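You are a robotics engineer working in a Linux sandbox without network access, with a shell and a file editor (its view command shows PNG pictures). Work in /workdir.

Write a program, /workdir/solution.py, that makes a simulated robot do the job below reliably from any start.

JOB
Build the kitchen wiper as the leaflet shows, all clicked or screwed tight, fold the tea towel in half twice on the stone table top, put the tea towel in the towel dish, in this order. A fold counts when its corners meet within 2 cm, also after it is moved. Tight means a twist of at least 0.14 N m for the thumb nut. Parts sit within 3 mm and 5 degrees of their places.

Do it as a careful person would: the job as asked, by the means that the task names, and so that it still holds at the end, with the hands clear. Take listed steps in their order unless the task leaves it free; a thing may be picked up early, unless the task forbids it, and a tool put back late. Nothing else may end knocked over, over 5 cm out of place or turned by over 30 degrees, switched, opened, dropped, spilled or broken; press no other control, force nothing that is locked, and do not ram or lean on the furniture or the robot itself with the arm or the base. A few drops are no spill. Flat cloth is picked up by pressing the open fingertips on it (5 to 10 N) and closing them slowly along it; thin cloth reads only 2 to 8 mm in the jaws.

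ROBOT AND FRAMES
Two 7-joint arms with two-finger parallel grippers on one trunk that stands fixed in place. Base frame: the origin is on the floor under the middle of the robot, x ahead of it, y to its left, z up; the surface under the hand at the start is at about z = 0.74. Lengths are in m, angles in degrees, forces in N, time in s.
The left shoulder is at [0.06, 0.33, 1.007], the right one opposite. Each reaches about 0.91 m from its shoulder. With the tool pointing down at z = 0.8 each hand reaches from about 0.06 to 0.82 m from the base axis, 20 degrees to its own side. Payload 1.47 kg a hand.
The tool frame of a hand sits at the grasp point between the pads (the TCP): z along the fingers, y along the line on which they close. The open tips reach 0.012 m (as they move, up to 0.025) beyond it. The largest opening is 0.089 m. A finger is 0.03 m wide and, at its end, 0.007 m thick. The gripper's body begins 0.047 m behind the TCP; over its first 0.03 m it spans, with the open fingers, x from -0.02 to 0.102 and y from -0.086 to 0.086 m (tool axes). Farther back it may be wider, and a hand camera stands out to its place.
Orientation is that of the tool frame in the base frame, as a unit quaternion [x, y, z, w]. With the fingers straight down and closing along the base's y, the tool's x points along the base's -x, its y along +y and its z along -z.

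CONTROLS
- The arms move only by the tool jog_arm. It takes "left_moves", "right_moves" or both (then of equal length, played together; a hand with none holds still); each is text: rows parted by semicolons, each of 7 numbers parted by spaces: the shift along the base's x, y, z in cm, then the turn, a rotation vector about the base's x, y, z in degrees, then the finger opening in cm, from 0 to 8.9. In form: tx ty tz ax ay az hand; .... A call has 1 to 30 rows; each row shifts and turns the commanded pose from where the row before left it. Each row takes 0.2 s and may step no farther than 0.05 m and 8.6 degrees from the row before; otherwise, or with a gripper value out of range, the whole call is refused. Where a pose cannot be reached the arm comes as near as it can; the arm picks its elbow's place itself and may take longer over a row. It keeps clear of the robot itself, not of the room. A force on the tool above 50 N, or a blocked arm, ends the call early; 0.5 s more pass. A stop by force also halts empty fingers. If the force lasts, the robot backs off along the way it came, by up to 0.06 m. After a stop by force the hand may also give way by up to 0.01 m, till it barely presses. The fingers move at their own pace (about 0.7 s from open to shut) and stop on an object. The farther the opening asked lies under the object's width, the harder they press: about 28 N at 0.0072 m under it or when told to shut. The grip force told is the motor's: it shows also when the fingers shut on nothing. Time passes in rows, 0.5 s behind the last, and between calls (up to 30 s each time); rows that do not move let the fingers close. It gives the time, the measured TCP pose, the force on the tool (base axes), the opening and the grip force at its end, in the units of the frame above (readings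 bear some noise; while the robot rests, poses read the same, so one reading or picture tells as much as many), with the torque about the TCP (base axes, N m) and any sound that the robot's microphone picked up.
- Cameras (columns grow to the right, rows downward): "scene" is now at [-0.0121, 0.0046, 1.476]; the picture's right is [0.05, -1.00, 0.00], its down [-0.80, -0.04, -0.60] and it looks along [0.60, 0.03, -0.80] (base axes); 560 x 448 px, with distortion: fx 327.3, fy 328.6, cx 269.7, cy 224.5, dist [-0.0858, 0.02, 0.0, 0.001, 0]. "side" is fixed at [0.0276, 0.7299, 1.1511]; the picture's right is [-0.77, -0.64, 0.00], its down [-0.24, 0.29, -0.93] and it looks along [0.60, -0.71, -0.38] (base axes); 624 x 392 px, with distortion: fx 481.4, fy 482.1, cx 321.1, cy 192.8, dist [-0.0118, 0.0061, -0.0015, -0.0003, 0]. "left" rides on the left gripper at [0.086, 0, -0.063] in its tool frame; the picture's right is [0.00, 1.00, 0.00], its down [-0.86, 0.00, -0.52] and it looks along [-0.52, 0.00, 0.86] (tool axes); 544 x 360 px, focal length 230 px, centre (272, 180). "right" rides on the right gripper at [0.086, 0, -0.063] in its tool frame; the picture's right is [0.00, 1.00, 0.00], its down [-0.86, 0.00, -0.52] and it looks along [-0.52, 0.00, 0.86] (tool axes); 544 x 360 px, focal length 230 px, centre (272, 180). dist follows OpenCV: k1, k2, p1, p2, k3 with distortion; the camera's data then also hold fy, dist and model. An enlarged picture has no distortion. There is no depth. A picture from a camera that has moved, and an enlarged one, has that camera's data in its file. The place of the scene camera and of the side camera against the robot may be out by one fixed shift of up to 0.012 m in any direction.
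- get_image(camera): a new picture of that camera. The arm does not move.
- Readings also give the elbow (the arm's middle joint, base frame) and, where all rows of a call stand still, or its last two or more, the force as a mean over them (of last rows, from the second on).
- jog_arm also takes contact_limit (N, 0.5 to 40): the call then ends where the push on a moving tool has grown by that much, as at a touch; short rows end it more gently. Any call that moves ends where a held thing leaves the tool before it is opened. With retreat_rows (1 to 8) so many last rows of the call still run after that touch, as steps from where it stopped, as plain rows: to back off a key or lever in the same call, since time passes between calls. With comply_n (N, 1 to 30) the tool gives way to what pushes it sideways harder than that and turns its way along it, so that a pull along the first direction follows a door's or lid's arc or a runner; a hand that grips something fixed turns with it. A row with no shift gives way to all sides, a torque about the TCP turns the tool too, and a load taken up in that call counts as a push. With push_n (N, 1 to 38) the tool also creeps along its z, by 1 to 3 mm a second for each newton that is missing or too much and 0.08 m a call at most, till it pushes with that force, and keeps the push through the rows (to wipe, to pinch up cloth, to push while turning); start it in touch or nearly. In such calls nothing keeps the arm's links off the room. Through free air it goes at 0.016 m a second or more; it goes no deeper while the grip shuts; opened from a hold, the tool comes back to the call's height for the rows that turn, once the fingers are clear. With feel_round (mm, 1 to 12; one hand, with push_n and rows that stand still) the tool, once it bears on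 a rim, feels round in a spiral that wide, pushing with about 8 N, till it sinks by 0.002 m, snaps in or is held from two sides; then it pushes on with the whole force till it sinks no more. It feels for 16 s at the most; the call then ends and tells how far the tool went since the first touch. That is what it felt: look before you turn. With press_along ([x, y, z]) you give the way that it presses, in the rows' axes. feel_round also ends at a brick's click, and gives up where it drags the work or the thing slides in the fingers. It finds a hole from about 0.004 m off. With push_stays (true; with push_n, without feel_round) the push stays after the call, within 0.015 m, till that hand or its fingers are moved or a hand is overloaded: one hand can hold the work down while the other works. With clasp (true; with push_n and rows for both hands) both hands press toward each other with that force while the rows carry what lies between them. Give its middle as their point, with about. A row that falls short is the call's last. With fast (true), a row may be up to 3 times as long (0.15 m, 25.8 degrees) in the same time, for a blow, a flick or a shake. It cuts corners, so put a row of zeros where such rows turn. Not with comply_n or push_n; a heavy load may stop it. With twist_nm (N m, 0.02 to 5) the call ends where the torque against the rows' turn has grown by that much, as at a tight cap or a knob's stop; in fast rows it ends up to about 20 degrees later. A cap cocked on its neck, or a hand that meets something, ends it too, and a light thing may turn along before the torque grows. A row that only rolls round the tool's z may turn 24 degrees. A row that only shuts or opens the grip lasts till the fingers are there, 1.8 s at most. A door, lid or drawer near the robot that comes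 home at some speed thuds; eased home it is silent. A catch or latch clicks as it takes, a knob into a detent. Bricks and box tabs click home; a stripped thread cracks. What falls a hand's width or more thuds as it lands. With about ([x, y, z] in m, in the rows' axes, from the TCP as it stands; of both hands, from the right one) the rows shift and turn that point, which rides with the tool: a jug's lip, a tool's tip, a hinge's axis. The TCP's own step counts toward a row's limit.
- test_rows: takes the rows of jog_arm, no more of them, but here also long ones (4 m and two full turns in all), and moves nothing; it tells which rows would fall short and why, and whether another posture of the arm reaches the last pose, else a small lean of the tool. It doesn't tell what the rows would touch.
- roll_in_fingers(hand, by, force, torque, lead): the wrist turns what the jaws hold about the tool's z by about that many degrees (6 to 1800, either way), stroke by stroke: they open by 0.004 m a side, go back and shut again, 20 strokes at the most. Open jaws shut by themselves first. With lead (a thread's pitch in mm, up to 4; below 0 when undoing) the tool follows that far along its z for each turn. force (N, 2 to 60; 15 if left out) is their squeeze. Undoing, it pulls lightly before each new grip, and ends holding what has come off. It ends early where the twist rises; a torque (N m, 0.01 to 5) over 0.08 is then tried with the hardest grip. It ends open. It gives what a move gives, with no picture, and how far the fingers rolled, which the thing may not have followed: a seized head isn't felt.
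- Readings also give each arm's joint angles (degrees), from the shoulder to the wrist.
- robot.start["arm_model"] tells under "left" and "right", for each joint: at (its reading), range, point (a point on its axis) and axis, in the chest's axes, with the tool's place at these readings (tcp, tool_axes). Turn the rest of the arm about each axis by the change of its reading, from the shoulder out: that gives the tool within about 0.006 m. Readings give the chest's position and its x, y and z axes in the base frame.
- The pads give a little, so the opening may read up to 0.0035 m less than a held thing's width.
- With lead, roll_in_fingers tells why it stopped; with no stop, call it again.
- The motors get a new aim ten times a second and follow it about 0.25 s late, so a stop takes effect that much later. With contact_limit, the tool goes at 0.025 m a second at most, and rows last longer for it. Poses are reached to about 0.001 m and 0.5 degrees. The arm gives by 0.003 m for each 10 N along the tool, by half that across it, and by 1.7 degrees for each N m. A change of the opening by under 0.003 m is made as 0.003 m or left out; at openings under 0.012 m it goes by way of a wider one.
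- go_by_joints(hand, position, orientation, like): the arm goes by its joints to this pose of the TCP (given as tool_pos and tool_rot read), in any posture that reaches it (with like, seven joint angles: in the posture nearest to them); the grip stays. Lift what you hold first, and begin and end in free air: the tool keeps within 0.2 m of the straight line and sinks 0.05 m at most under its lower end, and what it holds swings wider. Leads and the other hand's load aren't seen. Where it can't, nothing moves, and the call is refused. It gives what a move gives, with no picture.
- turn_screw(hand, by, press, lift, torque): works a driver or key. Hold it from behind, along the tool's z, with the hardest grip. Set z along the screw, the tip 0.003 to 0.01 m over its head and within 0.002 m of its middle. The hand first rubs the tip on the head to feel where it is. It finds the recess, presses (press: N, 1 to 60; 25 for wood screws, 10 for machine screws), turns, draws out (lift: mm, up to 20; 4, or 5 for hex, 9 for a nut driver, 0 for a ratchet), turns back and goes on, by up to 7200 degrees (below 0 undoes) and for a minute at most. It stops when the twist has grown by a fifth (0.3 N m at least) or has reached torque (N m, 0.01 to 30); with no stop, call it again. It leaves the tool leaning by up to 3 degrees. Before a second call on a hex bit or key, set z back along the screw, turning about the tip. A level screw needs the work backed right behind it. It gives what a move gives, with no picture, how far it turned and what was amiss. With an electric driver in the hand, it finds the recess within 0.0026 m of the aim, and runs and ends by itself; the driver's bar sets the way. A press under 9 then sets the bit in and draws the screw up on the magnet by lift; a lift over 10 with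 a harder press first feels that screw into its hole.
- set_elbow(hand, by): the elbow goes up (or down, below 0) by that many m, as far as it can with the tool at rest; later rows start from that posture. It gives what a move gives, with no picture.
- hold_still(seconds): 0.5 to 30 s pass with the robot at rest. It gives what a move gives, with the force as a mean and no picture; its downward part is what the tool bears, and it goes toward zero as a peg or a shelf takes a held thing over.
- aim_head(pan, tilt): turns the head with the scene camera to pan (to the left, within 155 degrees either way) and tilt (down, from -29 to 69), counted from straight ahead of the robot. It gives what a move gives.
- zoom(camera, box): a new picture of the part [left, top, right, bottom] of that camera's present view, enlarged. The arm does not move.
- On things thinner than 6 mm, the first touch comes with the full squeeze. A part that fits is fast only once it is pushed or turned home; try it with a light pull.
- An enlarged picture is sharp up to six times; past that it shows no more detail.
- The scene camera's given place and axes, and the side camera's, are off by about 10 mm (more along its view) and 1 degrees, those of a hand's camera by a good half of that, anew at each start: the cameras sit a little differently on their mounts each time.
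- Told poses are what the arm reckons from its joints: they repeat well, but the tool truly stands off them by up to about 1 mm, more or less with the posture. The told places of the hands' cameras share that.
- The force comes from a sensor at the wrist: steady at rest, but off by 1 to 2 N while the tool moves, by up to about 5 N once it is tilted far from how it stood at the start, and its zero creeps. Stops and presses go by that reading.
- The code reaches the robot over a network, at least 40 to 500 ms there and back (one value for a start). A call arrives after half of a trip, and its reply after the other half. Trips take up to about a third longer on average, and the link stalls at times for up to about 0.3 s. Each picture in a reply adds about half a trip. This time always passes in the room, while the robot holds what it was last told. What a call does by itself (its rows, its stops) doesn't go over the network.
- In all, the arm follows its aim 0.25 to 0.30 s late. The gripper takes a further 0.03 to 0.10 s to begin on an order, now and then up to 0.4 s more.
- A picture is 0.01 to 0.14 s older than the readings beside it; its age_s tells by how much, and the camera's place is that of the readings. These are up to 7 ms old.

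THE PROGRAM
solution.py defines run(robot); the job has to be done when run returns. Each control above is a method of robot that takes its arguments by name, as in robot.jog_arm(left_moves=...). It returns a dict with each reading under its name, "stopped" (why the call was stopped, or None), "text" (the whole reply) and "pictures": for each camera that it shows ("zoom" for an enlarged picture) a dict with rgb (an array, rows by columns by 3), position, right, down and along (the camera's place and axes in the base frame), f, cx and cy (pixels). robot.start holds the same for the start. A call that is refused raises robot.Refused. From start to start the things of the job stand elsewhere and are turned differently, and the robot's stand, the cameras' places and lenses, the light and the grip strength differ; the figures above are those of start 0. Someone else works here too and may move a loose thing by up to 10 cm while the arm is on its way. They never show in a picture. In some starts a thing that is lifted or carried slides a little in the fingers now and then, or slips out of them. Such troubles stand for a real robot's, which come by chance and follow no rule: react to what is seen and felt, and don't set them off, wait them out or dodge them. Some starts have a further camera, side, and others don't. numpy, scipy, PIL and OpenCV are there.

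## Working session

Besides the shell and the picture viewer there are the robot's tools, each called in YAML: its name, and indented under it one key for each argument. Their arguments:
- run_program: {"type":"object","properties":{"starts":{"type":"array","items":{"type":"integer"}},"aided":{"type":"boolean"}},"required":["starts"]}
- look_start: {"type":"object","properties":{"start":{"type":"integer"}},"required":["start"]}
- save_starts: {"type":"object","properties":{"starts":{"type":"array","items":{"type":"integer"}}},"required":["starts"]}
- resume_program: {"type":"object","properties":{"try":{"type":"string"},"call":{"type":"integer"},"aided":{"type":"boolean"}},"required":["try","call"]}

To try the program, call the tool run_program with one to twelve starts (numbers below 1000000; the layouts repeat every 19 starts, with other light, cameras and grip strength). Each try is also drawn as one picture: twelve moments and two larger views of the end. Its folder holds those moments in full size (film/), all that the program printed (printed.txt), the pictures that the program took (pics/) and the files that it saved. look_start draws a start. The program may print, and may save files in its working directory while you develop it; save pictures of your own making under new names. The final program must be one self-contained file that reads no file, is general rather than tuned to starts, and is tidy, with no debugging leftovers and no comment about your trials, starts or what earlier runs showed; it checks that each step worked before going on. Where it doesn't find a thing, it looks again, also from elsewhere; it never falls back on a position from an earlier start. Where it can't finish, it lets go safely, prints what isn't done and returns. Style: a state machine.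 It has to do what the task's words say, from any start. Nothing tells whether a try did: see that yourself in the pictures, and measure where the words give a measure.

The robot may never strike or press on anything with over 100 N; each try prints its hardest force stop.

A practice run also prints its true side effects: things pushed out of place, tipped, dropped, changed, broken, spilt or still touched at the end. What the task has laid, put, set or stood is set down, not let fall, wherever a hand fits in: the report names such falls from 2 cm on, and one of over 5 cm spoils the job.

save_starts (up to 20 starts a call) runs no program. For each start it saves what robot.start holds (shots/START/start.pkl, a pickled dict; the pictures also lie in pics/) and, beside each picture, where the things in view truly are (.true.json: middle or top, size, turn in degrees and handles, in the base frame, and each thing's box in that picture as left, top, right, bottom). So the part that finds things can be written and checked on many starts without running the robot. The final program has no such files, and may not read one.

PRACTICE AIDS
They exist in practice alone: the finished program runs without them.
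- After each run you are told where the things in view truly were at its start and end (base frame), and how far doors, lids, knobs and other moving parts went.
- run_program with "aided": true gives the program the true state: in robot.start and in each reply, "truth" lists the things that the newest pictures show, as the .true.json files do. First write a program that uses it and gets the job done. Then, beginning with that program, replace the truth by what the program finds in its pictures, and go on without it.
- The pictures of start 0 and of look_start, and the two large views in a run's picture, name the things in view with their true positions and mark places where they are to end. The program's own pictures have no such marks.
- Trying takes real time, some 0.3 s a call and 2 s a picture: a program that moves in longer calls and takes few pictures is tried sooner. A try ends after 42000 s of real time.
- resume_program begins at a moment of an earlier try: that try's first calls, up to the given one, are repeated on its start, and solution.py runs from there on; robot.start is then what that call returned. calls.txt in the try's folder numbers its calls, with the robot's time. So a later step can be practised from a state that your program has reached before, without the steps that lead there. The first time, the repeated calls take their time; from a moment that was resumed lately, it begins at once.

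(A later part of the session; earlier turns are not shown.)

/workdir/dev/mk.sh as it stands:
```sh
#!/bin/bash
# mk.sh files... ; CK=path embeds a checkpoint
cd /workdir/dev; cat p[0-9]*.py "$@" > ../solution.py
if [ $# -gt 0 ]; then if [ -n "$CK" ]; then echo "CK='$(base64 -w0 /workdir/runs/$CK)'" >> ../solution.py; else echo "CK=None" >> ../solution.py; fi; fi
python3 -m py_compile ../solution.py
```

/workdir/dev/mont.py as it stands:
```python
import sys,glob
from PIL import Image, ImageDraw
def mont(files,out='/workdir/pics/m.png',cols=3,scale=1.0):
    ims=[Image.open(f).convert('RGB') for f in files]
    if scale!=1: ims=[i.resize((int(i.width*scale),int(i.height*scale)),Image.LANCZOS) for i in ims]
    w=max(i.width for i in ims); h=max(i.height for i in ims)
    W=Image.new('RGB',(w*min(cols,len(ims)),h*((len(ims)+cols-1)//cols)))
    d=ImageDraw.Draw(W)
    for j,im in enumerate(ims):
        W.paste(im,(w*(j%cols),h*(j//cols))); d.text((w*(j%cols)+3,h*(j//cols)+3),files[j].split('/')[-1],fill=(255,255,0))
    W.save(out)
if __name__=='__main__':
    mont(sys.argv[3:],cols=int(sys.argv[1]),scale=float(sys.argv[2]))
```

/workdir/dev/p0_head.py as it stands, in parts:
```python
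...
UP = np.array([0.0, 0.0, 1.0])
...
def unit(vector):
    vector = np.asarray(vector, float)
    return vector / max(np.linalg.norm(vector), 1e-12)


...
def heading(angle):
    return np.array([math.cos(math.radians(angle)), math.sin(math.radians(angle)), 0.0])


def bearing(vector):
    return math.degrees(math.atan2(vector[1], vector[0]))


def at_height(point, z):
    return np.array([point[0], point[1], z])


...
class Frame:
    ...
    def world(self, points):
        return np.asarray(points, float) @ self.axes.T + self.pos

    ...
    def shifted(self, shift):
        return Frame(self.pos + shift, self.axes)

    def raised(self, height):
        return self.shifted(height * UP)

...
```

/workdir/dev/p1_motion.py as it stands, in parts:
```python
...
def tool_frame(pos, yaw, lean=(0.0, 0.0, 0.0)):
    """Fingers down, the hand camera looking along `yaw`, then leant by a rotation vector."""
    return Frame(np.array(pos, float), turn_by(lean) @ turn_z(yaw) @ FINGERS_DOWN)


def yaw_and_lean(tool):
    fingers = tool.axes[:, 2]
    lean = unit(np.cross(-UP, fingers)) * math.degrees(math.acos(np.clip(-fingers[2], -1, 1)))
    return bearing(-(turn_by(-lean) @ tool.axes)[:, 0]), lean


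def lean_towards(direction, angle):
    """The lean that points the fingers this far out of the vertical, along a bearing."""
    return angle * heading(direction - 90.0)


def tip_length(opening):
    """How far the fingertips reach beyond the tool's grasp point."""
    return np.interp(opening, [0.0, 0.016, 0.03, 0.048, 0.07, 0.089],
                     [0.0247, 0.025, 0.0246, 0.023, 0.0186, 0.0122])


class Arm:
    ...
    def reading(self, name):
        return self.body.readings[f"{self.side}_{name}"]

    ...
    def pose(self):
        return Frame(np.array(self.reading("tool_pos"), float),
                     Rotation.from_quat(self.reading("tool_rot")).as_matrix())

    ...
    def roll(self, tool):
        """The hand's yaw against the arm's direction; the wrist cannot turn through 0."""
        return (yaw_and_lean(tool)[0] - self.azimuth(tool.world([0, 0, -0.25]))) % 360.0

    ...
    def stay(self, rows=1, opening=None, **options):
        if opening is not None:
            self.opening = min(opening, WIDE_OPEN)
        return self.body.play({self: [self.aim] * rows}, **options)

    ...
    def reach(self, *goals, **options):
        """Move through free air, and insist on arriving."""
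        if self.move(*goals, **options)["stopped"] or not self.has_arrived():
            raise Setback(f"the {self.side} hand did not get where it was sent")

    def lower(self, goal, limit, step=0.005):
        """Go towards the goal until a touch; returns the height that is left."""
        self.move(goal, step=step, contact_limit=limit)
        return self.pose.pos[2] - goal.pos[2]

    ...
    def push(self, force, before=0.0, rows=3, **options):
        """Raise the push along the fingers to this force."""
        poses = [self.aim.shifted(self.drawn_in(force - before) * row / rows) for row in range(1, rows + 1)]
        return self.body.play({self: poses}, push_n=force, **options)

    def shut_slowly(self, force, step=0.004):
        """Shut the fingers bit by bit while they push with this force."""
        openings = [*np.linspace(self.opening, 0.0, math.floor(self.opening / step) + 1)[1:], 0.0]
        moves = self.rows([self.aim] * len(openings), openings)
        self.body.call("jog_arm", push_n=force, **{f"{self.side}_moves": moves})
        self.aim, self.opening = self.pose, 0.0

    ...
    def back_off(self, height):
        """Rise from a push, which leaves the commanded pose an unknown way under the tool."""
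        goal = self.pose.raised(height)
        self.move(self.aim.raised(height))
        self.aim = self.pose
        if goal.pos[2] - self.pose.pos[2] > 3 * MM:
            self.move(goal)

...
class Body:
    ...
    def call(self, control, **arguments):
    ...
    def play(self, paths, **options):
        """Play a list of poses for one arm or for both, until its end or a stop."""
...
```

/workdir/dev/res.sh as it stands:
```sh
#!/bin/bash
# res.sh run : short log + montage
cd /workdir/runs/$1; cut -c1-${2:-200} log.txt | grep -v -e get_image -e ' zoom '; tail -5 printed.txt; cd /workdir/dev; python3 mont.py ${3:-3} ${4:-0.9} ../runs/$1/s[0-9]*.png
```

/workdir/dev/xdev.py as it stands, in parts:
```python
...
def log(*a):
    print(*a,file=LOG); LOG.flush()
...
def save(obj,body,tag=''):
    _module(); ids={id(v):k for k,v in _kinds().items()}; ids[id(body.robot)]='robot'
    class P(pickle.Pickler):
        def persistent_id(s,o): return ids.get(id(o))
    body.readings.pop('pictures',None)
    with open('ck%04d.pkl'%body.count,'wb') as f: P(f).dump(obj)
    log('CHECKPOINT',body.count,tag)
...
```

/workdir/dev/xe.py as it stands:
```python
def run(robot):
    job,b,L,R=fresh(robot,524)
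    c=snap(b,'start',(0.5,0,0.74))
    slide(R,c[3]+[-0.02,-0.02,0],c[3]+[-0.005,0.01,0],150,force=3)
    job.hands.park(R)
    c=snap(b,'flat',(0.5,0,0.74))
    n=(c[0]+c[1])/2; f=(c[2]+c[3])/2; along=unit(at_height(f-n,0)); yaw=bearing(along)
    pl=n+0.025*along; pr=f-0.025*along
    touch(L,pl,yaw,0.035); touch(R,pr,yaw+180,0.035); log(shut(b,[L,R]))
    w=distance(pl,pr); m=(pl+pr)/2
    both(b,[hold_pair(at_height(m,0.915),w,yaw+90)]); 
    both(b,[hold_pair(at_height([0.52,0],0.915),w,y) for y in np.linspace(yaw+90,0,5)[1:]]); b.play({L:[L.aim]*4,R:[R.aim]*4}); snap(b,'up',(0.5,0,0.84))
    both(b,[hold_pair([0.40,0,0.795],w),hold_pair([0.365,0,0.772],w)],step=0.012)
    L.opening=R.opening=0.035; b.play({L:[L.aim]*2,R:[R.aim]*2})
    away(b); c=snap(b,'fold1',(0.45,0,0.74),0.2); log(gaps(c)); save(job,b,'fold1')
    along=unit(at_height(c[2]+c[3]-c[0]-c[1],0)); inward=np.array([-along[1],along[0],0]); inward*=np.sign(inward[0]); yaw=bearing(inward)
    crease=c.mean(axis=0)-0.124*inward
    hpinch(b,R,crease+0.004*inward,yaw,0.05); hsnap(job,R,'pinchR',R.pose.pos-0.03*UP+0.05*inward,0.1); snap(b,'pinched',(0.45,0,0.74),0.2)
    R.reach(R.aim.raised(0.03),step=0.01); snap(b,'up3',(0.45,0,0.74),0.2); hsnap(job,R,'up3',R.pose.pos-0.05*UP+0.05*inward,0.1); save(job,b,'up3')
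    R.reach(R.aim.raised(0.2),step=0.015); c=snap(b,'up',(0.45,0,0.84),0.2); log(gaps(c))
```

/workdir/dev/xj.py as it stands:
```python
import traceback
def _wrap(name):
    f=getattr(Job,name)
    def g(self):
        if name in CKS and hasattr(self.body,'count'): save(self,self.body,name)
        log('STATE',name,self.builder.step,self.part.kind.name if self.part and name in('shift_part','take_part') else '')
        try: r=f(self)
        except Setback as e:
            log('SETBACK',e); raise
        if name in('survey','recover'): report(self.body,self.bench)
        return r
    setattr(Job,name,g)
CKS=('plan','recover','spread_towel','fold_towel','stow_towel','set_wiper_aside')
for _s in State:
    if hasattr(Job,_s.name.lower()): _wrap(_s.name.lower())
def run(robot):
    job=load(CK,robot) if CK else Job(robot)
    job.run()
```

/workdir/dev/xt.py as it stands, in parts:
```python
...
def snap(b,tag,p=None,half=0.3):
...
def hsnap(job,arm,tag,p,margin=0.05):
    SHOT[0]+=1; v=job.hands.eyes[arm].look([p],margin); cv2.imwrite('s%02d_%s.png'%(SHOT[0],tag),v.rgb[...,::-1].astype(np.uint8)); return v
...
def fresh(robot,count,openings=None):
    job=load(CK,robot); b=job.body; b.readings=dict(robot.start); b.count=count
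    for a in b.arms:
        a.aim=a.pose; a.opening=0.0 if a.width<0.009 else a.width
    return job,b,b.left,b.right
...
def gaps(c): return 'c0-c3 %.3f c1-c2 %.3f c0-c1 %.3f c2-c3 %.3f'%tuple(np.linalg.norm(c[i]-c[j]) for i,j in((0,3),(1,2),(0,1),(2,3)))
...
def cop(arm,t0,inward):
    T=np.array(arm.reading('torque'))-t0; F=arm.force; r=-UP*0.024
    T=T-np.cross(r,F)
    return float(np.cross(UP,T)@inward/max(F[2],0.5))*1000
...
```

```bash
cd /workdir/dev; sed -i 's/slide(R,c\[3\]+\[-0.02,-0.02,0\],c\[3\]+\[-0.005,0.01,0\],150,force=3)/slide(L,c[3]+[-0.02,-0.02,0],c[3]+[-0.005,0.01,0],-90,force=3)/; s/job.hands.park(R)$/job.hands.park(L)/' xe.py; CK=026_start6/ck0470.pkl ./mk.sh xdev.py xj.py xt.py xe.py
```

```text
(no output)
```

resume_program:
  try: "032_start6"
  call: 524
  aided: true

```text
start 6: the program crashed; ended at 907 s after 34 calls; force stops 0; side effects: none; picture: runs/041_start6/film.png
truly, at the start (base frame, m): wiper head middle [0.381, 0.098, 0.757], turned 94.0 degrees; rubber strip middle [0.311, 0.15, 0.746], turned -90.0 degrees; clamp bar middle [0.536, 0.048, 0.744], turned 89.0 degrees; wiper handle middle [0.462, 0.379, 0.754], turned -92.0 degrees; black button middle [0.578, 0.269, 0.745], turned -177.0 degrees; black button middle [0.315, 0.471, 0.745], turned 37.0 degrees; black button middle [0.312, 0.308, 0.745], turned 93.0 degrees; black button middle [0.659, 0.348, 0.745], turned -73.0 degrees; thumb nut middle [0.661, 0.491, 0.746], turned 47.0 degrees; thumb nut middle [0.298, 0.386, 0.746], turned -62.0 degrees; grip pad middle [0.251, 0.221, 0.745], turned -22.0 degrees; grip pad middle [0.521, 0.232, 0.745], turned 87.0 degrees; hanging eyelet middle [0.622, 0.299, 0.749], turned 33.0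 degrees; tea towel middle [0.495, -0.135, 0.755], its own corners [[0.447, -0.034, 0.741], [0.415, -0.105, 0.741], [0.559, -0.286, 0.741], [0.616, -0.106, 0.741]], 41% lying open; stone table top top [0.59, 0.0, 0.74], turned -90.0 degrees; towel dish top [0.483, -0.445, 0.744], turned -84.0 degrees
truly, at the end (base frame, m): wiper head middle [0.377, 0.402, 0.757], turned 179.0 degrees; rubber strip middle [0.377, 0.398, 0.753], turned -1.0 degrees; clamp bar middle [0.377, 0.402, 0.755], turned 179.0 degrees; wiper handle middle [0.378, 0.495, 0.755], turned 0.0 degrees; black button middle [0.445, 0.4, 0.765], turned -128.0 degrees; black button middle [0.485, 0.399, 0.765], turned 45.0 degrees; black button middle [0.309, 0.403, 0.765], turned 159.0 degrees; black button middle [0.269, 0.404, 0.765], turned -45.0 degrees; thumb nut middle [0.401, 0.401, 0.77], turned 77.0 degrees; thumb nut middle [0.353, 0.402, 0.77], turned -17.0 degrees; grip pad middle [0.379, 0.539, 0.769], turned 68.0 degrees; grip pad middle [0.378, 0.503, 0.769], turned 156.0 degrees; hanging eyelet middle [0.379, 0.587, 0.756], turned 102.0 degrees; tea towel middle [0.41, 0.011, 0.744], its own corners [[0.377, 0.182, 0.741], [0.363, 0.174, 0.741], [0.481, -0.156, 0.741], [0.512, -0.141, 0.741]], 47% lying open; stone table top top [0.59, 0.0, 0.74], turned -90.0 degrees; towel dish top [0.483, -0.445, 0.744], turned -84.0 degrees
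Traceback (most recent call last):
  File "solution.py", line 2171, in run
    hpinch(b,R,crease+0.004*inward,yaw,0.05); hsnap(job,R,'pinchR',R.pose.pos-0.03*UP+0.05*inward,0.1); snap(b,'pinched',(0.45,0,0.74),0.2)
    ~~~~~~^^^^^^^^^^^^^^^^^^^^^^^^^^^^^^^^^^
  File "solution.py", line 2141, in hpinch
    arm.reach(tool_frame(at_height(arm.aim.pos,max(0.83,arm.aim.pos[2])),*yaw_and_lean(arm.aim)),g.raised(0.06),g.raised(0.012),opening=o); arm.stay(2); t0=np.array(arm.reading('torque'))
    ~~~~~~~~~^^^^^^^^^^^^^^^^^^^^^^^^^^^^^^^^^^^^^^^^^^^^^^^^^^^^^^^^^^^^^^^^^^^^^^^^^^^^^^^^^^^^^^^^^^^^^^^^^^^^^^^^^^^^^^^^^^^^^^^^^^^^^
  File "solution.py", line 233, in reach
    raise Setback(f"the {self.side} hand did not get where it was sent")
<run_path>.Setback: the right hand did not get where it was sent
```

```bash
cd /workdir/dev; ./res.sh 041_start6 190 2 0.9
```

```text
TOWEL start [[0.357, 0.178, 0.741], [0.33, -0.073, 0.742], [0.667, -0.116, 0.741], [0.691, 0.111, 0.741]] {'centre': [0.516, 0.03, 0.742], 'corners': [[0.691, 0.111, 0.741], [0.357, 0.178, 0
527 t831.4 jog_ l 15  [0.6714 0.0911 0.785 ] y-90.2 l0.3 F [ 0.   0.1 -0.9] Tz -0.02 g 0.0 22.5 
528 t833.4 jog_ l 6 {'contact_limit': 2} [0.6723 0.0909 0.7662] y-90.2 l0.2 F [ 0.4 -0.1  1. ] Tz 0.0 g 0.0 22.9 stopped in row 6 (left hand): TOUCH
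529 t834.6 jog_ l 3 {'push_n': 3} [0.6718 0.0909 0.766 ] y-90.2 l0.2 F [-0.1  0.3  3.5] Tz -0.01 g 0.0 22.7 
530 t836.3 jog_ l 5 {'push_n': 3} [0.6857 0.1195 0.7664] y-90.2 l0.1 F [ 0.2 -0.9  3.3] Tz 0.01 g 0.0 22.9 
531 t837.9 jog_ l 1  [0.6851 0.1209 0.7839] y-90.2 l0.2 F [ 0.6 -0.1  0.1] Tz -0.01 g 0.0 22.6 
532 t844.6 jog_ l 30  [0.3688 0.4066 1.0434] y108.0 l0.3 F [ 0.4  0.  -0.6] Tz 0.0 g 0.0 22.2 
533 t845.9 jog_ l 3  [0.3615 0.4195 1.0496] y100.6 l0.2 F [ 0.1  0.  -0.4] Tz -0.01 g 0.0 21.7 
TOWEL flat [[0.351, 0.178, 0.741], [0.339, -0.074, 0.742], [0.685, -0.1, 0.741], [0.704, 0.146, 0.742]] {'centre': [0.522, 0.04, 0.741], 'corners': [[0.704, 0.146, 0.742], [0.351, 0.178, 0.7
536 t851.5 jog_ l 19  [0.3711 0.0504 0.7848] y-4.8 l0.3 F [ 0.6 -0.1 -0.3] Tz 0.0 g 0.0348 0.1 
537 t853.3 jog_ l 6 {'contact_limit': 3} [0.3714 0.0501 0.7667] y-4.7 l0.3 F [0.7 0.5 0.9] Tz 0.0 g 0.0348 0.3 stopped in row 6 (left hand): TOUCH
538 t857.7 jog_ r 18  [0.6694 0.0257 0.7855] y175.3 l0.2 F [-0.1  0.1  0.3] Tz 0.0 g 0.0343 0.0 
539 t859.6 jog_ r 7 {'contact_limit': 3} [0.6694 0.0257 0.767 ] y175.3 l0.3 F [-0.1  0.2  1.3] Tz 0.0 g 0.0343 0.3 stopped in row 6 (right hand): TOUCH
540 t860.9 jog_ l 3 {'push_n': 7} [0.3715 0.0494 0.7663] y-4.7 l0.3 F [0.4 0.4 7.4] Tz -0.02 g 0.0351 0.6 
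540 t860.9 jog_ r 3 {'push_n': 7} [0.6695 0.0257 0.7666] y175.3 l0.3 F [-0.2  0.5  6.5] Tz 0.0 g 0.0348 0.1 
541 t868.4 jog_ l 9 {'push_n': 7} [0.3714 0.0494 0.7665] y-4.8 l0.2 F [0.6 0.5 5.9] Tz 0.0 g 0.0027 8.0 
541 t868.4 jog_ r 9 {'push_n': 7} [0.6697 0.0265 0.7666] y175.1 l0.6 F [-0.6  0.5  6.9] Tz -0.01 g 0.0027 8.9 
542 t869.3 jog_ l 1  [0.3709 0.0509 0.7746] y-4.8 l0.3 F [ 0.6  0.  -0.4] Tz 0.0 g 0.0027 8.6 
543 t870.1 jog_ l 1  [0.3709 0.049  0.7792] y-4.8 l0.3 F [ 0.8  0.2 -0.8] Tz 0.0 g 0.0027 8.4 
544 t871.0 jog_ r 1  [0.6687 0.0244 0.7734] y175.1 l0.3 F [-0.1  0.1  0. ] Tz -0.01 g 0.0027 8.8 
545 t872.1 jog_ r 1  [0.6698 0.0271 0.7779] y175.1 l0.3 F [0. 0. 0.] Tz 0.0 g 0.0027 8.6 
[0.0027, 0.0027]
546 t874.1 jog_ l 7  [0.3694 0.0499 0.9155] y-4.7 l0.3 F [ 0.5 -0.1 -0.3] Tz 0.0 g 0.0027 8.3 
546 t874.1 jog_ r 7  [0.6687 0.0252 0.9139] y175.8 l0.4 F [0.1 0.2 0. ] Tz -0.01 g 0.0027 8.4 
547 t880.8 jog_ l 30  [0.4047 0.0911 0.9157] y-38.4 l0.4 F [ 0.5 -0.1 -0.3] Tz 0.01 g 0.0027 9.1 
547 t880.8 jog_ r 30  [ 0.635  -0.0907  0.9149] y141.5 l0.3 F [0.1 0.3 0. ] Tz 0.02 g 0.0027 9.0 
548 t886.2 jog_ l 24  [0.475  0.1396 0.9149] y-72.5 l0.1 F [ 0.4 -0.2 -0.4] Tz 0.0 g 0.0027 8.4 left hand out of reach, approached as far as the arm can: row 22 (row 22: joint 7 at its end (
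548 t886.2 jog_ r 24  [ 0.5554 -0.1407  0.9152] y104.3 l0.6 F [ 0.  -0.1  0.1] Tz 0.01 g 0.0024 8.7 left hand out of reach, approached as far as the arm can: row 22 (row 22: joint 7 at its e
549 t887.6 jog_ l 4  [0.475  0.1401 0.9157] y-72.4 l0.2 F [ 0.7 -0.1 -0.3] Tz 0.01 g 0.0027 8.3 
549 t887.6 jog_ r 4  [ 0.5552 -0.1408  0.915 ] y104.4 l0.6 F [0. 0. 0.] Tz 0.01 g 0.0024 8.2 
TOWEL up [[0.473, 0.173, 0.78], [0.45, 0.164, 0.783], [0.544, -0.174, 0.777], [0.556, -0.166, 0.779]] {'centre': [0.514, -0.001, 0.829], 'corners': [[0.565, -0.162, 0.84], [0.473, 0.173, 0.7
552 t892.6 jog_ l 19  [0.3196 0.1401 0.7722] y-72.4 l0.2 F [0.4 0.2 0. ] Tz 0.0 g 0.0027 8.6 
552 t892.6 jog_ r 19  [ 0.4001 -0.1417  0.7717] y104.3 l0.5 F [0.1 0.1 0.7] Tz 0.01 g 0.0027 9.3 
553 t894.1 jog_ l 2  [0.3197 0.1401 0.7723] y-72.5 l0.2 F [ 0.2  0.3 -0.4] Tz -0.01 g 0.0348 0.1 
553 t894.1 jog_ r 2  [ 0.4001 -0.1418  0.7717] y104.3 l0.5 F [0.1 0.3 0.1] Tz 0.01 g 0.0348 0.0 
554 t896.7 jog_ l 9  [0.2846 0.3899 0.9993] y-72.5 l0.3 F [ 0.   0.2 -0.1] Tz 0.01 g 0.0348 0.1 
554 t896.7 jog_ r 9  [ 0.3647 -0.3912  0.9999] y104.3 l0.6 F [0.2 0.6 0.1] Tz -0.01 g 0.0348 0.1 
TOWEL fold1 [[0.377, 0.182, 0.741], [0.363, 0.174, 0.741], [0.481, -0.156, 0.741], [0.512, -0.141, 0.741]] {'centre': [0.41, 0.011, 0.744], 'corners': [[0.512, -0.141, 0.741], [0.391, 0.189,
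c0-c3 0.350 c1-c2 0.350 c0-c1 0.016 c2-c3 0.034
CHECKPOINT 556 fold1
557 t904.1 jog_ r 30  [ 0.3651 -0.1084  0.8675] y-35.4 l9.5 F [ 0.1 -0.1  0.2] Tz 0.02 g 0.0497 0.0 
558 t907.2 jog_ r 12  [ 0.3652 -0.017   0.7779] y35.6 l12.3 F [0.1 0.1 0.4] Tz 0.02 g 0.0497 0.1 
    arm.reach(tool_frame(at_height(arm.aim.pos,max(0.83,arm.aim.pos[2])),*yaw_and_lean(arm.aim)),g.raised(0.06),g.raised(0.012),opening=o); arm.stay(2); t0=np.array(arm.reading('torque'))
    ~~~~~~~~~^^^^^^^^^^^^^^^^^^^^^^^^^^^^^^^^^^^^^^^^^^^^^^^^^^^^^^^^^^^^^^^^^^^^^^^^^^^^^^^^^^^^^^^^^^^^^^^^^^^^^^^^^^^^^^^^^^^^^^^^^^^^^
  File "solution.py", line 233, in reach
    raise Setback(f"the {self.side} hand did not get where it was sent")
<run_path>.Setback: the right hand did not get where it was sent
```

View /workdir/pics/m.png

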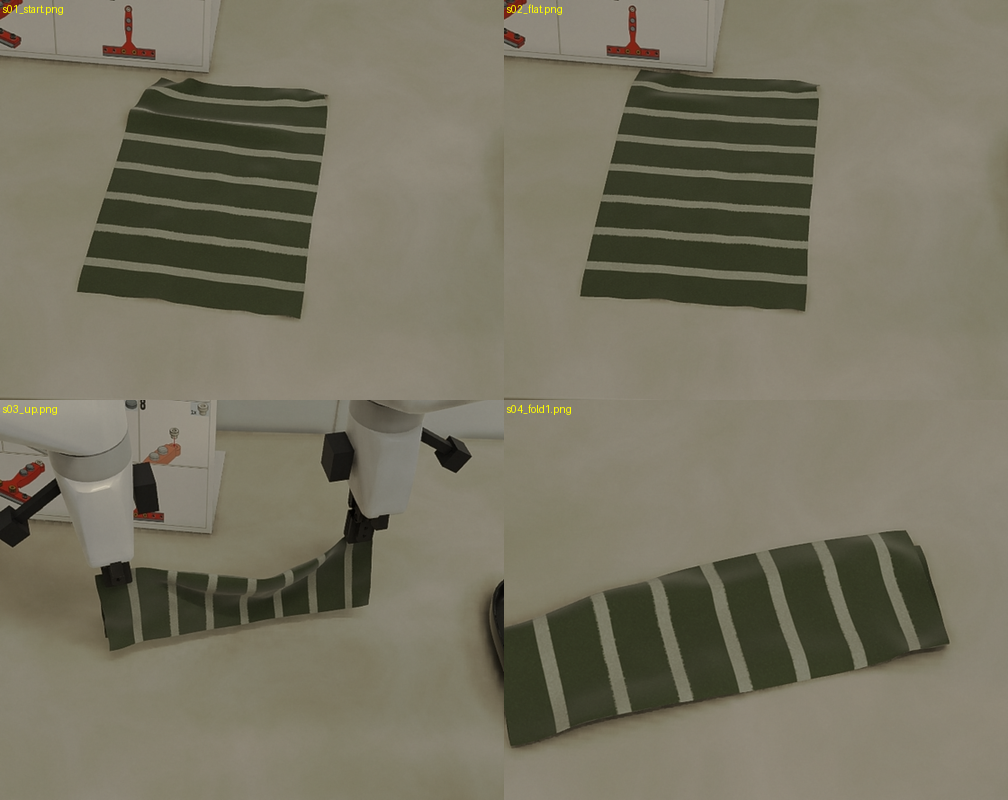

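```bash
cd /workdir/dev; cat >> xt.py <<'EOF'
def hframe(tip,inward,pitch,roll,o,flip):
    """fingers lean `pitch` towards inward; the tips' outer edge is at tip"""
    a=bearing(inward); t=tool_frame([0,0,0],a+180*flip,lean_towards(a,pitch)+lean_towards(a+90,roll))
    return t.shifted(tip-t.world([-0.015 if flip else 0.015,0,tip_length(o)]))
def hp(b,arm,tip,inward,o,pitch=12,force=10,close=True,balance=True):
    tip=at_height(tip,0.741); flip=min((0,1),key=lambda f:abs(arm.roll(hframe(tip,inward,pitch,0,o,f))-180))
    g=hframe(tip,inward,pitch,0,o,flip); side=heading(bearing(inward)+90); e0=[-0.015 if flip else 0.015,0,tip_length(o)]
    arm.reach(tool_frame(at_height(arm.aim.pos,max(0.83,arm.aim.pos[2])),*yaw_and_lean(arm.aim)),g.raised(0.06),g.raised(0.015),opening=o); arm.stay(2); t0=np.array(arm.reading('torque'))
    arm.lower(g.raised(-0.005),3); arm.push(force); bias=0
    for k in range(5*balance):
        z=arm.aim.world(e0)[2]
        b.play({arm:[hframe(at_height(tip,z),inward,pitch,bias,o,flip)]*3},push_n=force); e=cop(arm,t0,side)/(o*500+3.5)
        log('RESULT bal',round(bias,2),round(e,2),arm.pose.world(e0))
        if abs(e)<0.45: break
        bias+=0.7*np.clip(e,-1,1)
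    if close:
        arm.shut_slowly(force); arm.back_off(0.006); log('RESULT width',arm.width)
EOF
cat > xe.py <<'EOF'
def run(robot):
    job,b,L,R=fresh(robot,556)
    c=snap(b,'start',(0.42,0,0.74),0.22)
    along=unit(at_height(c[2]+c[3]-c[0]-c[1],0)); inward=np.array([-along[1],along[0],0]); inward*=np.sign(inward[0])
    crease=c.mean(axis=0)-0.124*inward
    hp(b,R,crease+0.005*inward,inward,0.05); hsnap(job,R,'pinchR',R.pose.pos-0.03*UP+0.05*inward,0.1); snap(b,'pinched',(0.42,0,0.74),0.22)
    R.reach(R.aim.raised(0.03),step=0.01); snap(b,'up3',(0.42,0,0.74),0.22); save(job,b,'up3')
    v=b.call('get_image',camera='side')['pictures']['side']; cv2.imwrite('s10_side.png',np.asarray(v['rgb'])[...,2::-1])
    R.reach(R.aim.raised(0.2),step=0.015); c=snap(b,'up',(0.42,0,0.84),0.22); log(gaps(c))
    v=b.call('get_image',camera='side')['pictures']['side']; cv2.imwrite('s11_side.png',np.asarray(v['rgb'])[...,2::-1])
EOF
CK=026_start6/ck0470.pkl ./mk.sh xdev.py xj.py xt.py xe.py
```

```text
(no output)
```

resume_program:
  try: "041_start6"
  call: 556
  aided: true

```text
start 6: the program ran to its end; ended at 918 s after 20 calls; force stops 0; side effects: none; picture: runs/042_start6/film.png
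truly, at the start (base frame, m): wiper head middle [0.381, 0.098, 0.757], turned 94.0 degrees; rubber strip middle [0.311, 0.15, 0.746], turned -90.0 degrees; clamp bar middle [0.536, 0.048, 0.744], turned 89.0 degrees; wiper handle middle [0.462, 0.379, 0.754], turned -92.0 degrees; black button middle [0.578, 0.269, 0.745], turned -177.0 degrees; black button middle [0.315, 0.471, 0.745], turned 37.0 degrees; black button middle [0.312, 0.308, 0.745], turned 93.0 degrees; black button middle [0.659, 0.348, 0.745], turned -73.0 degrees; thumb nut middle [0.661, 0.491, 0.746], turned 47.0 degrees; thumb nut middle [0.298, 0.386, 0.746], turned -62.0 degrees; grip pad middle [0.251, 0.221, 0.745], turned -22.0 degrees; grip pad middle [0.521, 0.232, 0.745], turned 87.0 degrees; hanging eyelet middle [0.622, 0.299, 0.749], turned 33.0 degrees; tea towel middle [0.495, -0.135, 0.755], its own corners [[0.447, -0.034, 0.741], [0.415, -0.105, 0.741], [0.559, -0.286, 0.741], [0.616, -0.106, 0.741]], 41% lying open; stone table top top [0.59, 0.0, 0.74], turned -90.0 degrees; towel dish top [0.483, -0.445, 0.744], turned -84.0 degrees
truly, at the end (base frame, m): wiper head middle [0.377, 0.402, 0.757], turned 179.0 degrees; rubber strip middle [0.377, 0.398, 0.753], turned -1.0 degrees; clamp bar middle [0.377, 0.402, 0.755], turned 179.0 degrees; wiper handle middle [0.378, 0.495, 0.755], turned 0.0 degrees; black button middle [0.445, 0.4, 0.765], turned -128.0 degrees; black button middle [0.485, 0.399, 0.765], turned 45.0 degrees; black button middle [0.309, 0.403, 0.765], turned 159.0 degrees; black button middle [0.269, 0.404, 0.765], turned -45.0 degrees; thumb nut middle [0.401, 0.401, 0.77], turned 77.0 degrees; thumb nut middle [0.353, 0.402, 0.77], turned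 -17.0 degrees; grip pad middle [0.379, 0.539, 0.769], turned 68.0 degrees; grip pad middle [0.378, 0.503, 0.769], turned 156.0 degrees; hanging eyelet middle [0.379, 0.587, 0.756], turned 102.0 degrees; tea towel middle [0.41, 0.011, 0.744], its own corners [[0.377, 0.182, 0.741], [0.363, 0.174, 0.741], [0.481, -0.156, 0.741], [0.512, -0.141, 0.741]], 47% lying open; stone table top top [0.59, 0.0, 0.74], turned -90.0 degrees; towel dish top [0.483, -0.445, 0.744], turned -84.0 degrees
```

```bash
cd /workdir/dev; ./res.sh 042_start6 170 3 0.9
```

```text
TOWEL start [[0.377, 0.182, 0.741], [0.363, 0.174, 0.741], [0.481, -0.156, 0.741], [0.512, -0.141, 0.741]] {'centre': [0.41, 0.011, 0.744], 'corners': [[0.512, -0.141, 0.
559 t902.2 jog_ r 17  [ 0.331  -0.0247  0.7808] y-158.8 l12.1 F [-0.1  0.2  0.2] Tz 0.01 g 0.0497 0.1 
560 t903.3 jog_ r 2  [ 0.3312 -0.0249  0.7811] y-158.9 l12.1 F [0.1 0.2 0.1] Tz 0.01 g 0.0497 0.1 
561 t904.9 jog_ r 4 {'contact_limit': 3} [ 0.3312 -0.0238  0.7659] y-158.9 l12.1 F [-0.6 -0.4  2.2] Tz 0.03 g 0.0497 0.1 stopped in row 4 (right hand): TOUCH
562 t906.2 jog_ r 3 {'push_n': 10} [ 0.3315 -0.0237  0.7657] y-158.8 l12.1 F [-2.  -1.1 10.2] Tz 0.04 g 0.0505 1.0 
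563 t907.5 jog_ r 3 {'push_n': 10} [ 0.3315 -0.0239  0.7657] y-158.8 l12.2 F [-1.9  0.2  9.3] Tz 0.03 g 0.0505 1.8 
RESULT bal 0 0.11 [ 0.3223 -0.0275  0.7404]
564 t909.9 jog_ r 13 {'push_n': 10} [ 0.3328 -0.027   0.7678] y-159.3 l11.8 F [0.  0.1 0.3] Tz 0.01 g 0.0332 0.0 stopped in row 4 (right hand): the held thing left the to
565 t910.8 jog_ r 1  [ 0.3326 -0.0272  0.7738] y-159.1 l11.8 F [-0.1  0.   0. ] Tz 0.01 g 0.0 21.7 
RESULT width 0.0
TOWEL pinched [[0.377, 0.182, 0.741], [0.363, 0.174, 0.741], [0.481, -0.156, 0.741], [0.512, -0.141, 0.741]] {'centre': [0.41, 0.011, 0.744], 'corners': [[0.512, -0.141, 
569 t913.0 jog_ r 4  [ 0.3326 -0.0269  0.8033] y-159.1 l11.8 F [-0.1  0.   0.1] Tz 0.01 g 0.0 22.1 
TOWEL up3 [[0.377, 0.182, 0.741], [0.363, 0.174, 0.741], [0.481, -0.156, 0.741], [0.512, -0.141, 0.741]] {'centre': [0.41, 0.011, 0.744], 'corners': [[0.512, -0.141, 0.74
CHECKPOINT 571 up3
573 t917.2 jog_ r 14  [ 0.3331 -0.0268  1.0043] y-159.1 l11.8 F [0.1 0.2 0.1] Tz 0.01 g 0.0 21.6 
TOWEL up [[0.377, 0.182, 0.741], [0.363, 0.174, 0.741], [0.481, -0.156, 0.741], [0.512, -0.141, 0.741]] {'centre': [0.41, 0.011, 0.744], 'corners': [[0.512, -0.141, 0.741
c0-c3 0.350 c1-c2 0.350 c0-c1 0.016 c2-c3 0.034
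```

View /workdir/pics/m.png

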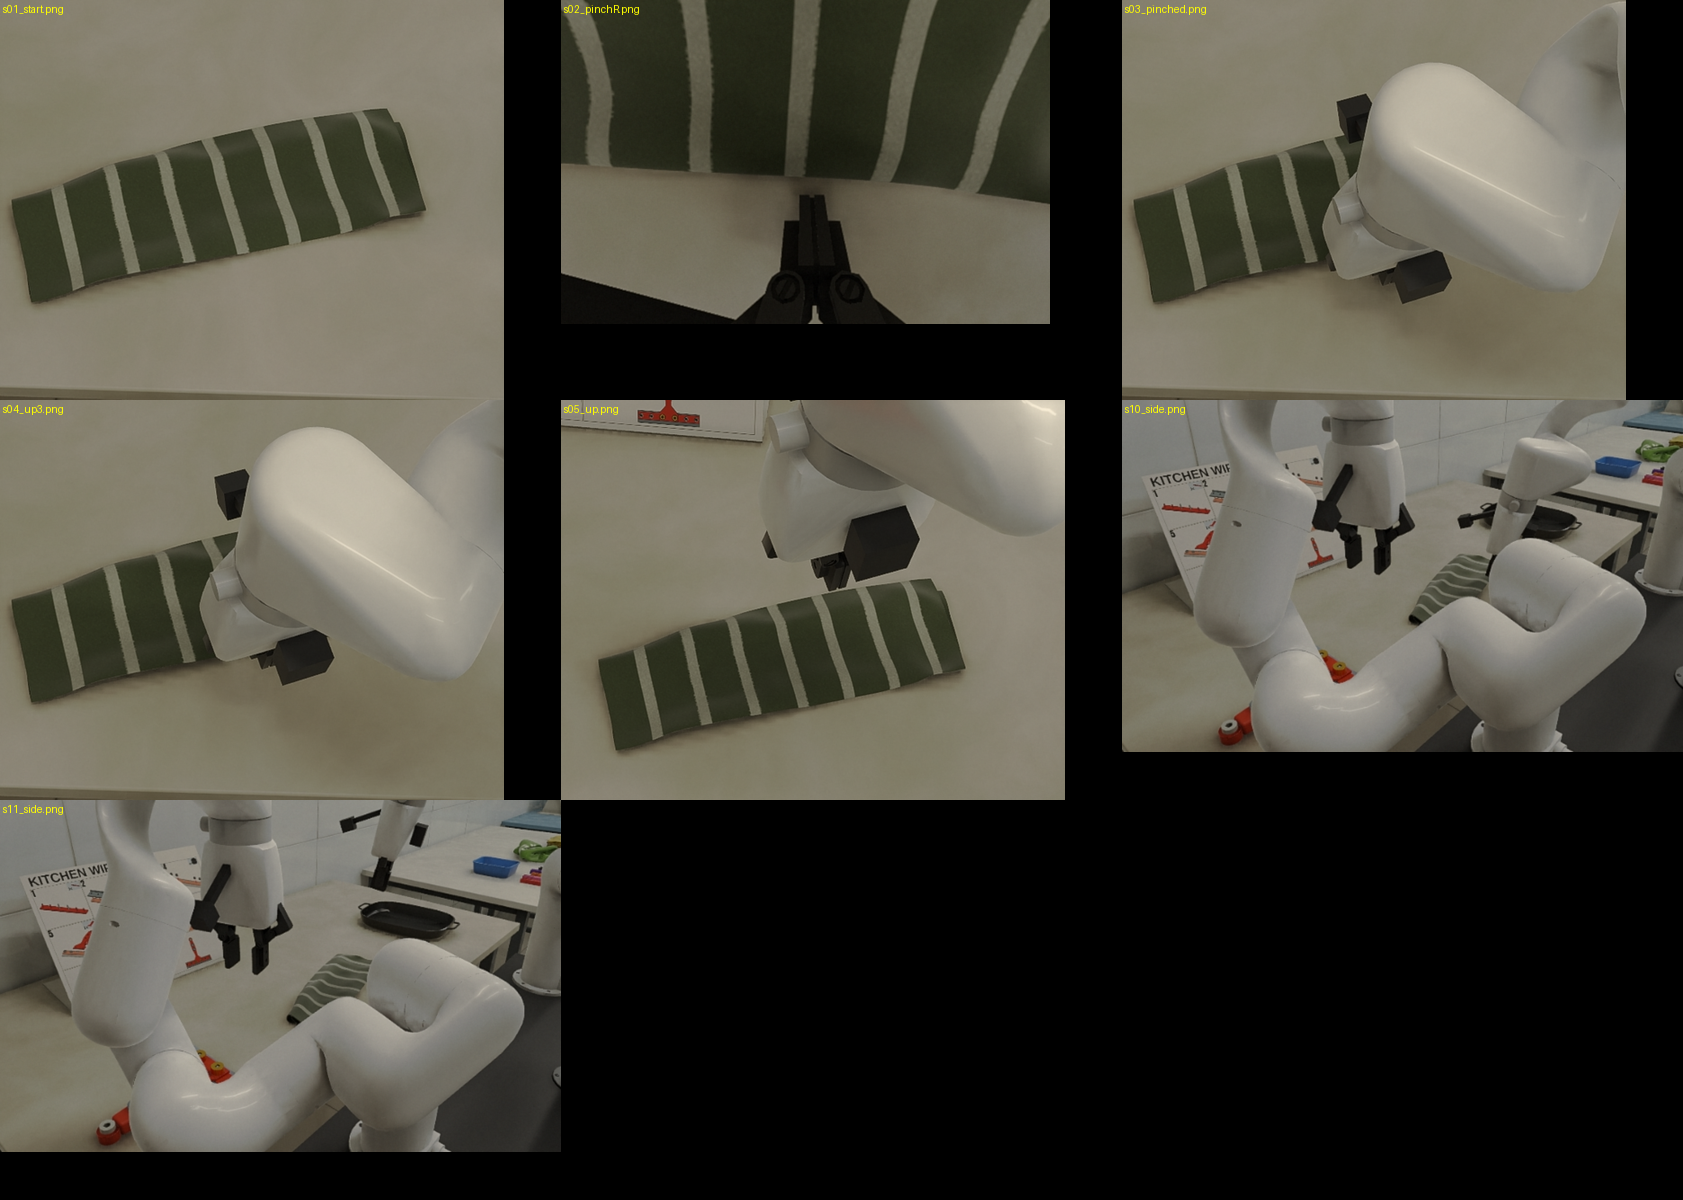

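```bash
cd /workdir/dev; grep -n "^class \|^def " p3_parts.py; sed -n '/^def disc/,/^def [a-z_]*(.*view/p' p3_parts.py | head -120; cat lib.py mont.py; sed -n '/def set_aside/,$p' p6_wiper.py | head -40
```

```text
11:def rounded_section(y, half_width, bottom, top, radius):
19:def stud(x, bottom):
23:def peg(x, bottom):
39:class Kind:
80:def round_kind(name, count, profile, mixes, colour, shape=None, **grip):
118:class Part:
140:class Seat:
175:def work_kind(count):
200:def bearer_shape(step):
213:def disc(radius):
218:class Plan:
287:def blobs(mask, smallest, largest=np.inf):
294:def round_guesses(kind, plan):
302:def main_directions(plan, blob):
314:def long_guesses(kind, plan):
340:def has_studs(view, frame):
350:def find_parts(view, kinds, low, high, blinds=(), freedom=ON_TABLE):
369:def mount_error(parts, views, measured=False):
def disc(radius):
    span = np.arange(-math.ceil(radius), math.ceil(radius) + 1)
    return (np.hypot(*np.meshgrid(span, span)) <= radius).astype(np.uint8)


class Plan:
    """A view redrawn as seen from straight above; rows run along x and columns along y."""

    def __init__(self, view, low, high, z, step=MM, blinds=()):
        self.view, self.low, self.z, self.step = view, np.array(low[:2], float), z, step
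        rows, columns = (np.arange(a, b, step) for a, b in zip(low[:2], high[:2]))
        points = np.stack(np.broadcast_arrays(rows[:, None], columns, z), axis=-1)
        u, v = np.moveaxis(view.project(points).astype(np.float32), -1, 0)
        free = np.full(view.rgb.shape[:2], 255, np.uint8)
        for blind in [*view.blinds, *blinds]:
            cv2.fillConvexPoly(free, np.clip(view.hull(blind), -2e4, 2e4).astype(np.int32), 0)
        rays = points - view.camera.pos
        steep = -rays[..., 2] > 0.45 * np.hypot(rays[..., 0], rays[..., 1])
        self.seen = steep & (cv2.remap(free, u, v, cv2.INTER_LINEAR) == 255)
        shrink = max(0.5, 0.4 * step / view.pixel_size(view.on_level(view.size / 2, z)))
        self.raw = cv2.remap(cv2.GaussianBlur(view.colour, (0, 0), shrink), u, v, cv2.INTER_LINEAR)
        self.colour = self.raw / self.bare_top()

    def bare_top(self):
        """The colour that the table top has at each place, shadows included."""
        red, green, blue = np.moveaxis(self.raw, -1, 0)
        stone = self.seen & (green > 0.62) & (abs(red - green) < 0.08) & (abs(blue - green + 0.03) < 0.1)
        size = (int(0.07 / self.step) | 1,) * 2
        weight = stone.astype(np.float32)
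        total = cv2.blur(self.raw * weight[..., None], size)
        return (total + 0.02) / (cv2.blur(weight, size)[..., None] + 0.02)

    def point(self, column, row):
        return np.array([*(self.low + self.step * np.array([row, column])), self.z])

    def points(self, mask):
        return np.c_[self.low + self.step * np.argwhere(mask), np.full(int(mask.sum()), self.z)]

    def pixels(self, points):
        return ((np.asarray(points)[..., :2] - self.low) / self.step)[..., ::-1]

    def mask(self, colour):
        red, green, blue = np.moveaxis(self.colour, -1, 0)
        if colour == "red":
            found = (red - green > 0.3) & (green - blue < 0.28) & (red > 1.45 * green)
        elif colour == "yellow":
            found = (green - blue > 0.28) & (red > 0.97 * green)
        elif colour == "blue":
            found = blue - red > 0.09 + 0.05 * green
        elif colour == "green":
            found = (green - red > 0.055 * (green + 0.1)) & (green - blue > 0.11 * (green + 0.1)) & (green < 0.8)
        elif colour == "dull":
            found = (green < 0.68) & (red < green + 0.06)
        elif colour == "black":
            found = (self.colour.max(axis=2) < 0.58) & (red < green + 0.1) & (blue > 0.8 * green)
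        else:
            found = self.white_rings()
        return found & self.seen

    def white_rings(self):
        """Discs round the places where a bright ring encloses a darker hole."""
        light = self.colour[..., 2] * 0.5 + self.colour[..., 1] * 0.5
        scale = MM / self.step
        hole, inner, outer = (np.pad(disc(r * scale), math.ceil(10 * scale) - math.ceil(r * scale))
                              .astype(np.float32) for r in (3, 6, 10))
        band = (outer - inner) / (outer - inner).sum()
        rim = cv2.filter2D(light, -1, band)
        unevenness = np.sqrt(np.maximum(cv2.filter2D(light ** 2, -1, band) - rim ** 2, 0))
        depth = rim - cv2.filter2D(light, -1, hole / hole.sum())
        tint = cv2.filter2D(abs(self.colour[..., 0] - self.colour[..., 2]), -1, band)
        cores = (rim > 1.04) & (depth > 0.2 + unevenness) & (tint < 0.2)
        return cv2.dilate(cores.astype(np.uint8), disc(9 * scale)) > 0


def blobs(mask, smallest, largest=np.inf):
    """The connected patches of a mask whose area in pixels lies between the bounds."""
    count, labels, stats, _ = cv2.connectedComponentsWithStats(mask.astype(np.uint8))
    return [labels == index for index in range(1, count)
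            if smallest <= stats[index, cv2.CC_STAT_AREA] <= largest]


def round_guesses(kind, plan):
    radius = kind.grip_width / 2 * MM / plan.step
    mask = cv2.morphologyEx(plan.mask(kind.colour).astype(np.uint8), cv2.MORPH_CLOSE, disc(radius / 3))
    mask = cv2.morphologyEx(mask, cv2.MORPH_OPEN, disc(radius / 2))
    for blob in blobs(mask, 1.2 * radius ** 2, 9 * radius ** 2):
        yield Frame.level(at_height(plan.points(blob).mean(axis=0), TABLE_Z))


def main_directions(plan, blob):
    """The bearings of a patch's long axis and of its longest straight sides."""
    points = plan.points(blob)[:, :2]
    directions = [bearing(np.linalg.eigh(np.cov(points.T))[1][:, 1])]
    contour = max(cv2.findContours(blob.astype(np.uint8), cv2.RETR_EXTERNAL, cv2.CHAIN_APPROX_NONE)[0], key=len)
    corners = cv2.approxPolyDP(contour, 6 * MM / plan.step, True)[:, 0, ::-1] * plan.step
    for side in sorted(np.roll(corners, 1, axis=0) - corners, key=np.linalg.norm, reverse=True)[:6]:
        if np.linalg.norm(side) > 0.06 and all(abs(wrap(bearing(side) - known, 180)) > 4 for known in directions):
            directions.append(bearing(side))
    return directions


def long_guesses(kind, plan):
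    """Slide the part's footprint over each large patch of its colour."""
    mask = cv2.morphologyEx(plan.mask(kind.colour).astype(np.uint8), cv2.MORPH_CLOSE, disc(2 * MM / plan.step))
    half = round(0.21 / plan.step)
    for blob in blobs(mask, 0.0025 / plan.step ** 2):
        signs = np.where(blob, 1.0, -1.0 * (plan.seen & (mask == 0))).astype(np.float32)
        left, top, width, height = cv2.boundingRect(blob.astype(np.uint8))
        signs = np.pad(signs, 2 * half)[top:top + height + 4 * half, left:left + width + 4 * half]
        guesses = []
        for direction, flip in itertools.product(main_directions(plan, blob), (0, 180)):
            turn = Frame.level([0, 0, 0], direction - kind.long_axis + flip)
            footprint = np.zeros((2 * half + 1,) * 2, np.uint8)
            for solid in kind.shape.solids:
                pixels = turn.world(solid)[:, 1::-1] / plan.step + half
                cv2.fillConvexPoly(footprint, pixels[hull_order(pixels)].round().astype(np.int32), 1)
            stencil = 1.5 * footprint - 0.5 * cv2.dilate(footprint, disc(8 * MM / plan.step))
            scores = cv2.matchTemplate(signs, stencil.astype(np.float32), cv2.TM_CCORR)
            _, score, _, (column, row) = cv2.minMaxLoc(scores / abs(stencil).sum())
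            place = plan.point(left + column - half, top + row - half)
import glob,os,pickle,json,sys
_d=os.path.dirname(os.path.abspath(__file__))
for _f in sorted(glob.glob(_d+'/p[0-9]*.py')):
    exec(compile(open(_f).read(),_f,'exec'))
np.set_printoptions(precision=4,suppress=True,linewidth=170)
from PIL import Image
def overlay(view,items,scale=2):
    im=cv2.resize(np.clip(view.colour*140,0,255).astype(np.uint8),None,fx=scale,fy=scale,interpolation=cv2.INTER_CUBIC)
    for shape,frame,*bl in items:
        for p in view.outline(shape,frame,*bl)[3]:
            cv2.circle(im,tuple(np.round(((p+0.5)*scale-0.5)*8).astype(int).tolist()),6,(0,255,0),-1,cv2.LINE_AA,3)
    return im
def sheet(ims,cols=3,out='/workdir/pics/m.png',scale=1):
    if scale!=1: ims=[cv2.resize(i,None,fx=scale,fy=scale,interpolation=cv2.INTER_AREA) for i in ims]
    h=max(i.shape[0] for i in ims); w=max(i.shape[1] for i in ims)
    W=np.zeros((h*((len(ims)+cols-1)//cols),w*min(cols,len(ims)),3),np.uint8)
    for j,i in enumerate(ims): W[h*(j//cols):h*(j//cols)+i.shape[0],w*(j%cols):w*(j%cols)+i.shape[1]]=i
    Image.fromarray(W).save(out)
def load_pic(path):
    p=json.load(open(path[:-4]+'.json')); p['rgb']=np.array(Image.open(path).convert('RGB')); return p
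def true_things(s):
    th={}
    for f in sorted(glob.glob(f'/workdir/shots/{s%19}/pics/*.true.json')):
        for t in json.load(open(f))['things']: th[(t['name'],tuple(t.get('centre',t.get('top'))))]=t
    return list(th.values())
def true_frame(t):
    f=Frame.level(at_height(t['centre'],0.74),t['yaw'])
    o={'rubber strip':4,'wiper handle':-93.75}.get(t['name'],0)
    return Frame(f.world([0,o*MM,0]),f.axes)
log=print
def load_ck(path):
    table={**{'k%d'%i:k for i,k in enumerate(KINDS)},**{'w%d'%i:k for i,k in enumerate(WORK_KINDS) if i},**{'s%d'%i:k for i,k in enumerate(SEATS)},'robot':None}
    class U(pickle.Unpickler):
        def persistent_load(s,k): return table[k]
        def find_class(s,m,n): return globals()[n] if n in globals() and not m.startswith(('numpy','scipy','builtins','copyreg')) else super().find_class(m,n)
    return U(open('/workdir/runs/'+path,'rb')).load()
def draw(*a): pass
COUNT=[0]
import sys,glob
from PIL import Image, ImageDraw
def mont(files,out='/workdir/pics/m.png',cols=3,scale=1.0):
    ims=[Image.open(f).convert('RGB') for f in files]
    if scale!=1: ims=[i.resize((int(i.width*scale),int(i.height*scale)),Image.LANCZOS) for i in ims]
    w=max(i.width for i in ims); h=max(i.height for i in ims)
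    W=Image.new('RGB',(w*min(cols,len(ims)),h*((len(ims)+cols-1)//cols)))
    d=ImageDraw.Draw(W)
    for j,im in enumerate(ims):
        W.paste(im,(w*(j%cols),h*(j//cols))); d.text((w*(j%cols)+3,h*(j//cols)+3),files[j].split('/')[-1],fill=(255,255,0))
    W.save(out)
if __name__=='__main__':
    mont(sys.argv[3:],cols=int(sys.argv[1]),scale=float(sys.argv[2]))
    def set_aside(self):
        """Put the finished wiper where it leaves the most room for the towel."""
        self.hands.pick(self.bench.work, self.fetching_grasp)
        grasp, options = self.hands.load, []
        obstacles = self.bench.obstacles(grasp.part, sheet=False)
        for yaw in range(0, 360, 15):
            places = self.places()
            for place in places[self.has_room(places, yaw, WIPER_ROOMS, obstacles)]:
                frame = Frame.level(place, yaw)
                tool = grasp.tool_for(frame)
                if can_take(grasp.arm, tool, 0.03) and self.reach_cost(tool.pos) < 1:
                    turn = abs(grasp.arm.roll(tool) - grasp.arm.roll(grasp.tool))
                    options.append((min(frame.world(np.vstack(WIPER_ROOMS))[:, 1].min(), ASIDE) - turn / 4000, frame))
        self.hands.put_down(max(options, key=lambda option: option[0], default=(0, grasp.part.frame))[1])

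    def work_is_on_site(self):
        work = self.bench.work
        for frame in self.site_frames():
            if distance(work.frame.pos, frame.pos) < 0.006 and abs(wrap(work.frame.yaw - frame.yaw)) < 3:
                work.frame = Frame.level(work.frame.pos, work.frame.yaw + self.site.yaw - frame.yaw)
                return True
        return False

    def seat_frames(self, grasp, margin=8.0):
        """The frames that the part may have on its seat and that the hand can give it, best first."""
        obstacles = self.bench.leaflet.sheet(60, 45)
        frames = [frame for frame in self.seat.frames(self.bench.work.frame)
                  if can_take(self.arm, grasp.tool_for(frame))
                  and abs(self.arm.roll(grasp.tool_for(frame)) - 180) < 180 - ROLL_MARGIN - margin
                  and hand_gaps(grasp.tool_for(frame), grasp.opening, obstacles).min() > 0.008]
        return sorted(frames, key=lambda frame: abs(self.arm.roll(grasp.tool_for(frame)) - 180))

    def fitting_grasps(self, part):
        """The grasps with which the left hand can put the part on its seat, best first."""
        grasps = [replace(grasp, fits=True) for grasp in self.hands.grasps(part, self.arm) if self.seat_frames(grasp)]
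        return sorted(grasps, key=lambda grasp: grasp.cost + abs(
            self.arm.roll(grasp.tool_for(self.seat_frames(grasp)[0])) - self.arm.roll(grasp.tool)) / 60)

    def best_grasp(self, part):
        return (self.fitting_grasps(part) or [self.fetching_grasp(part)])[0]
```

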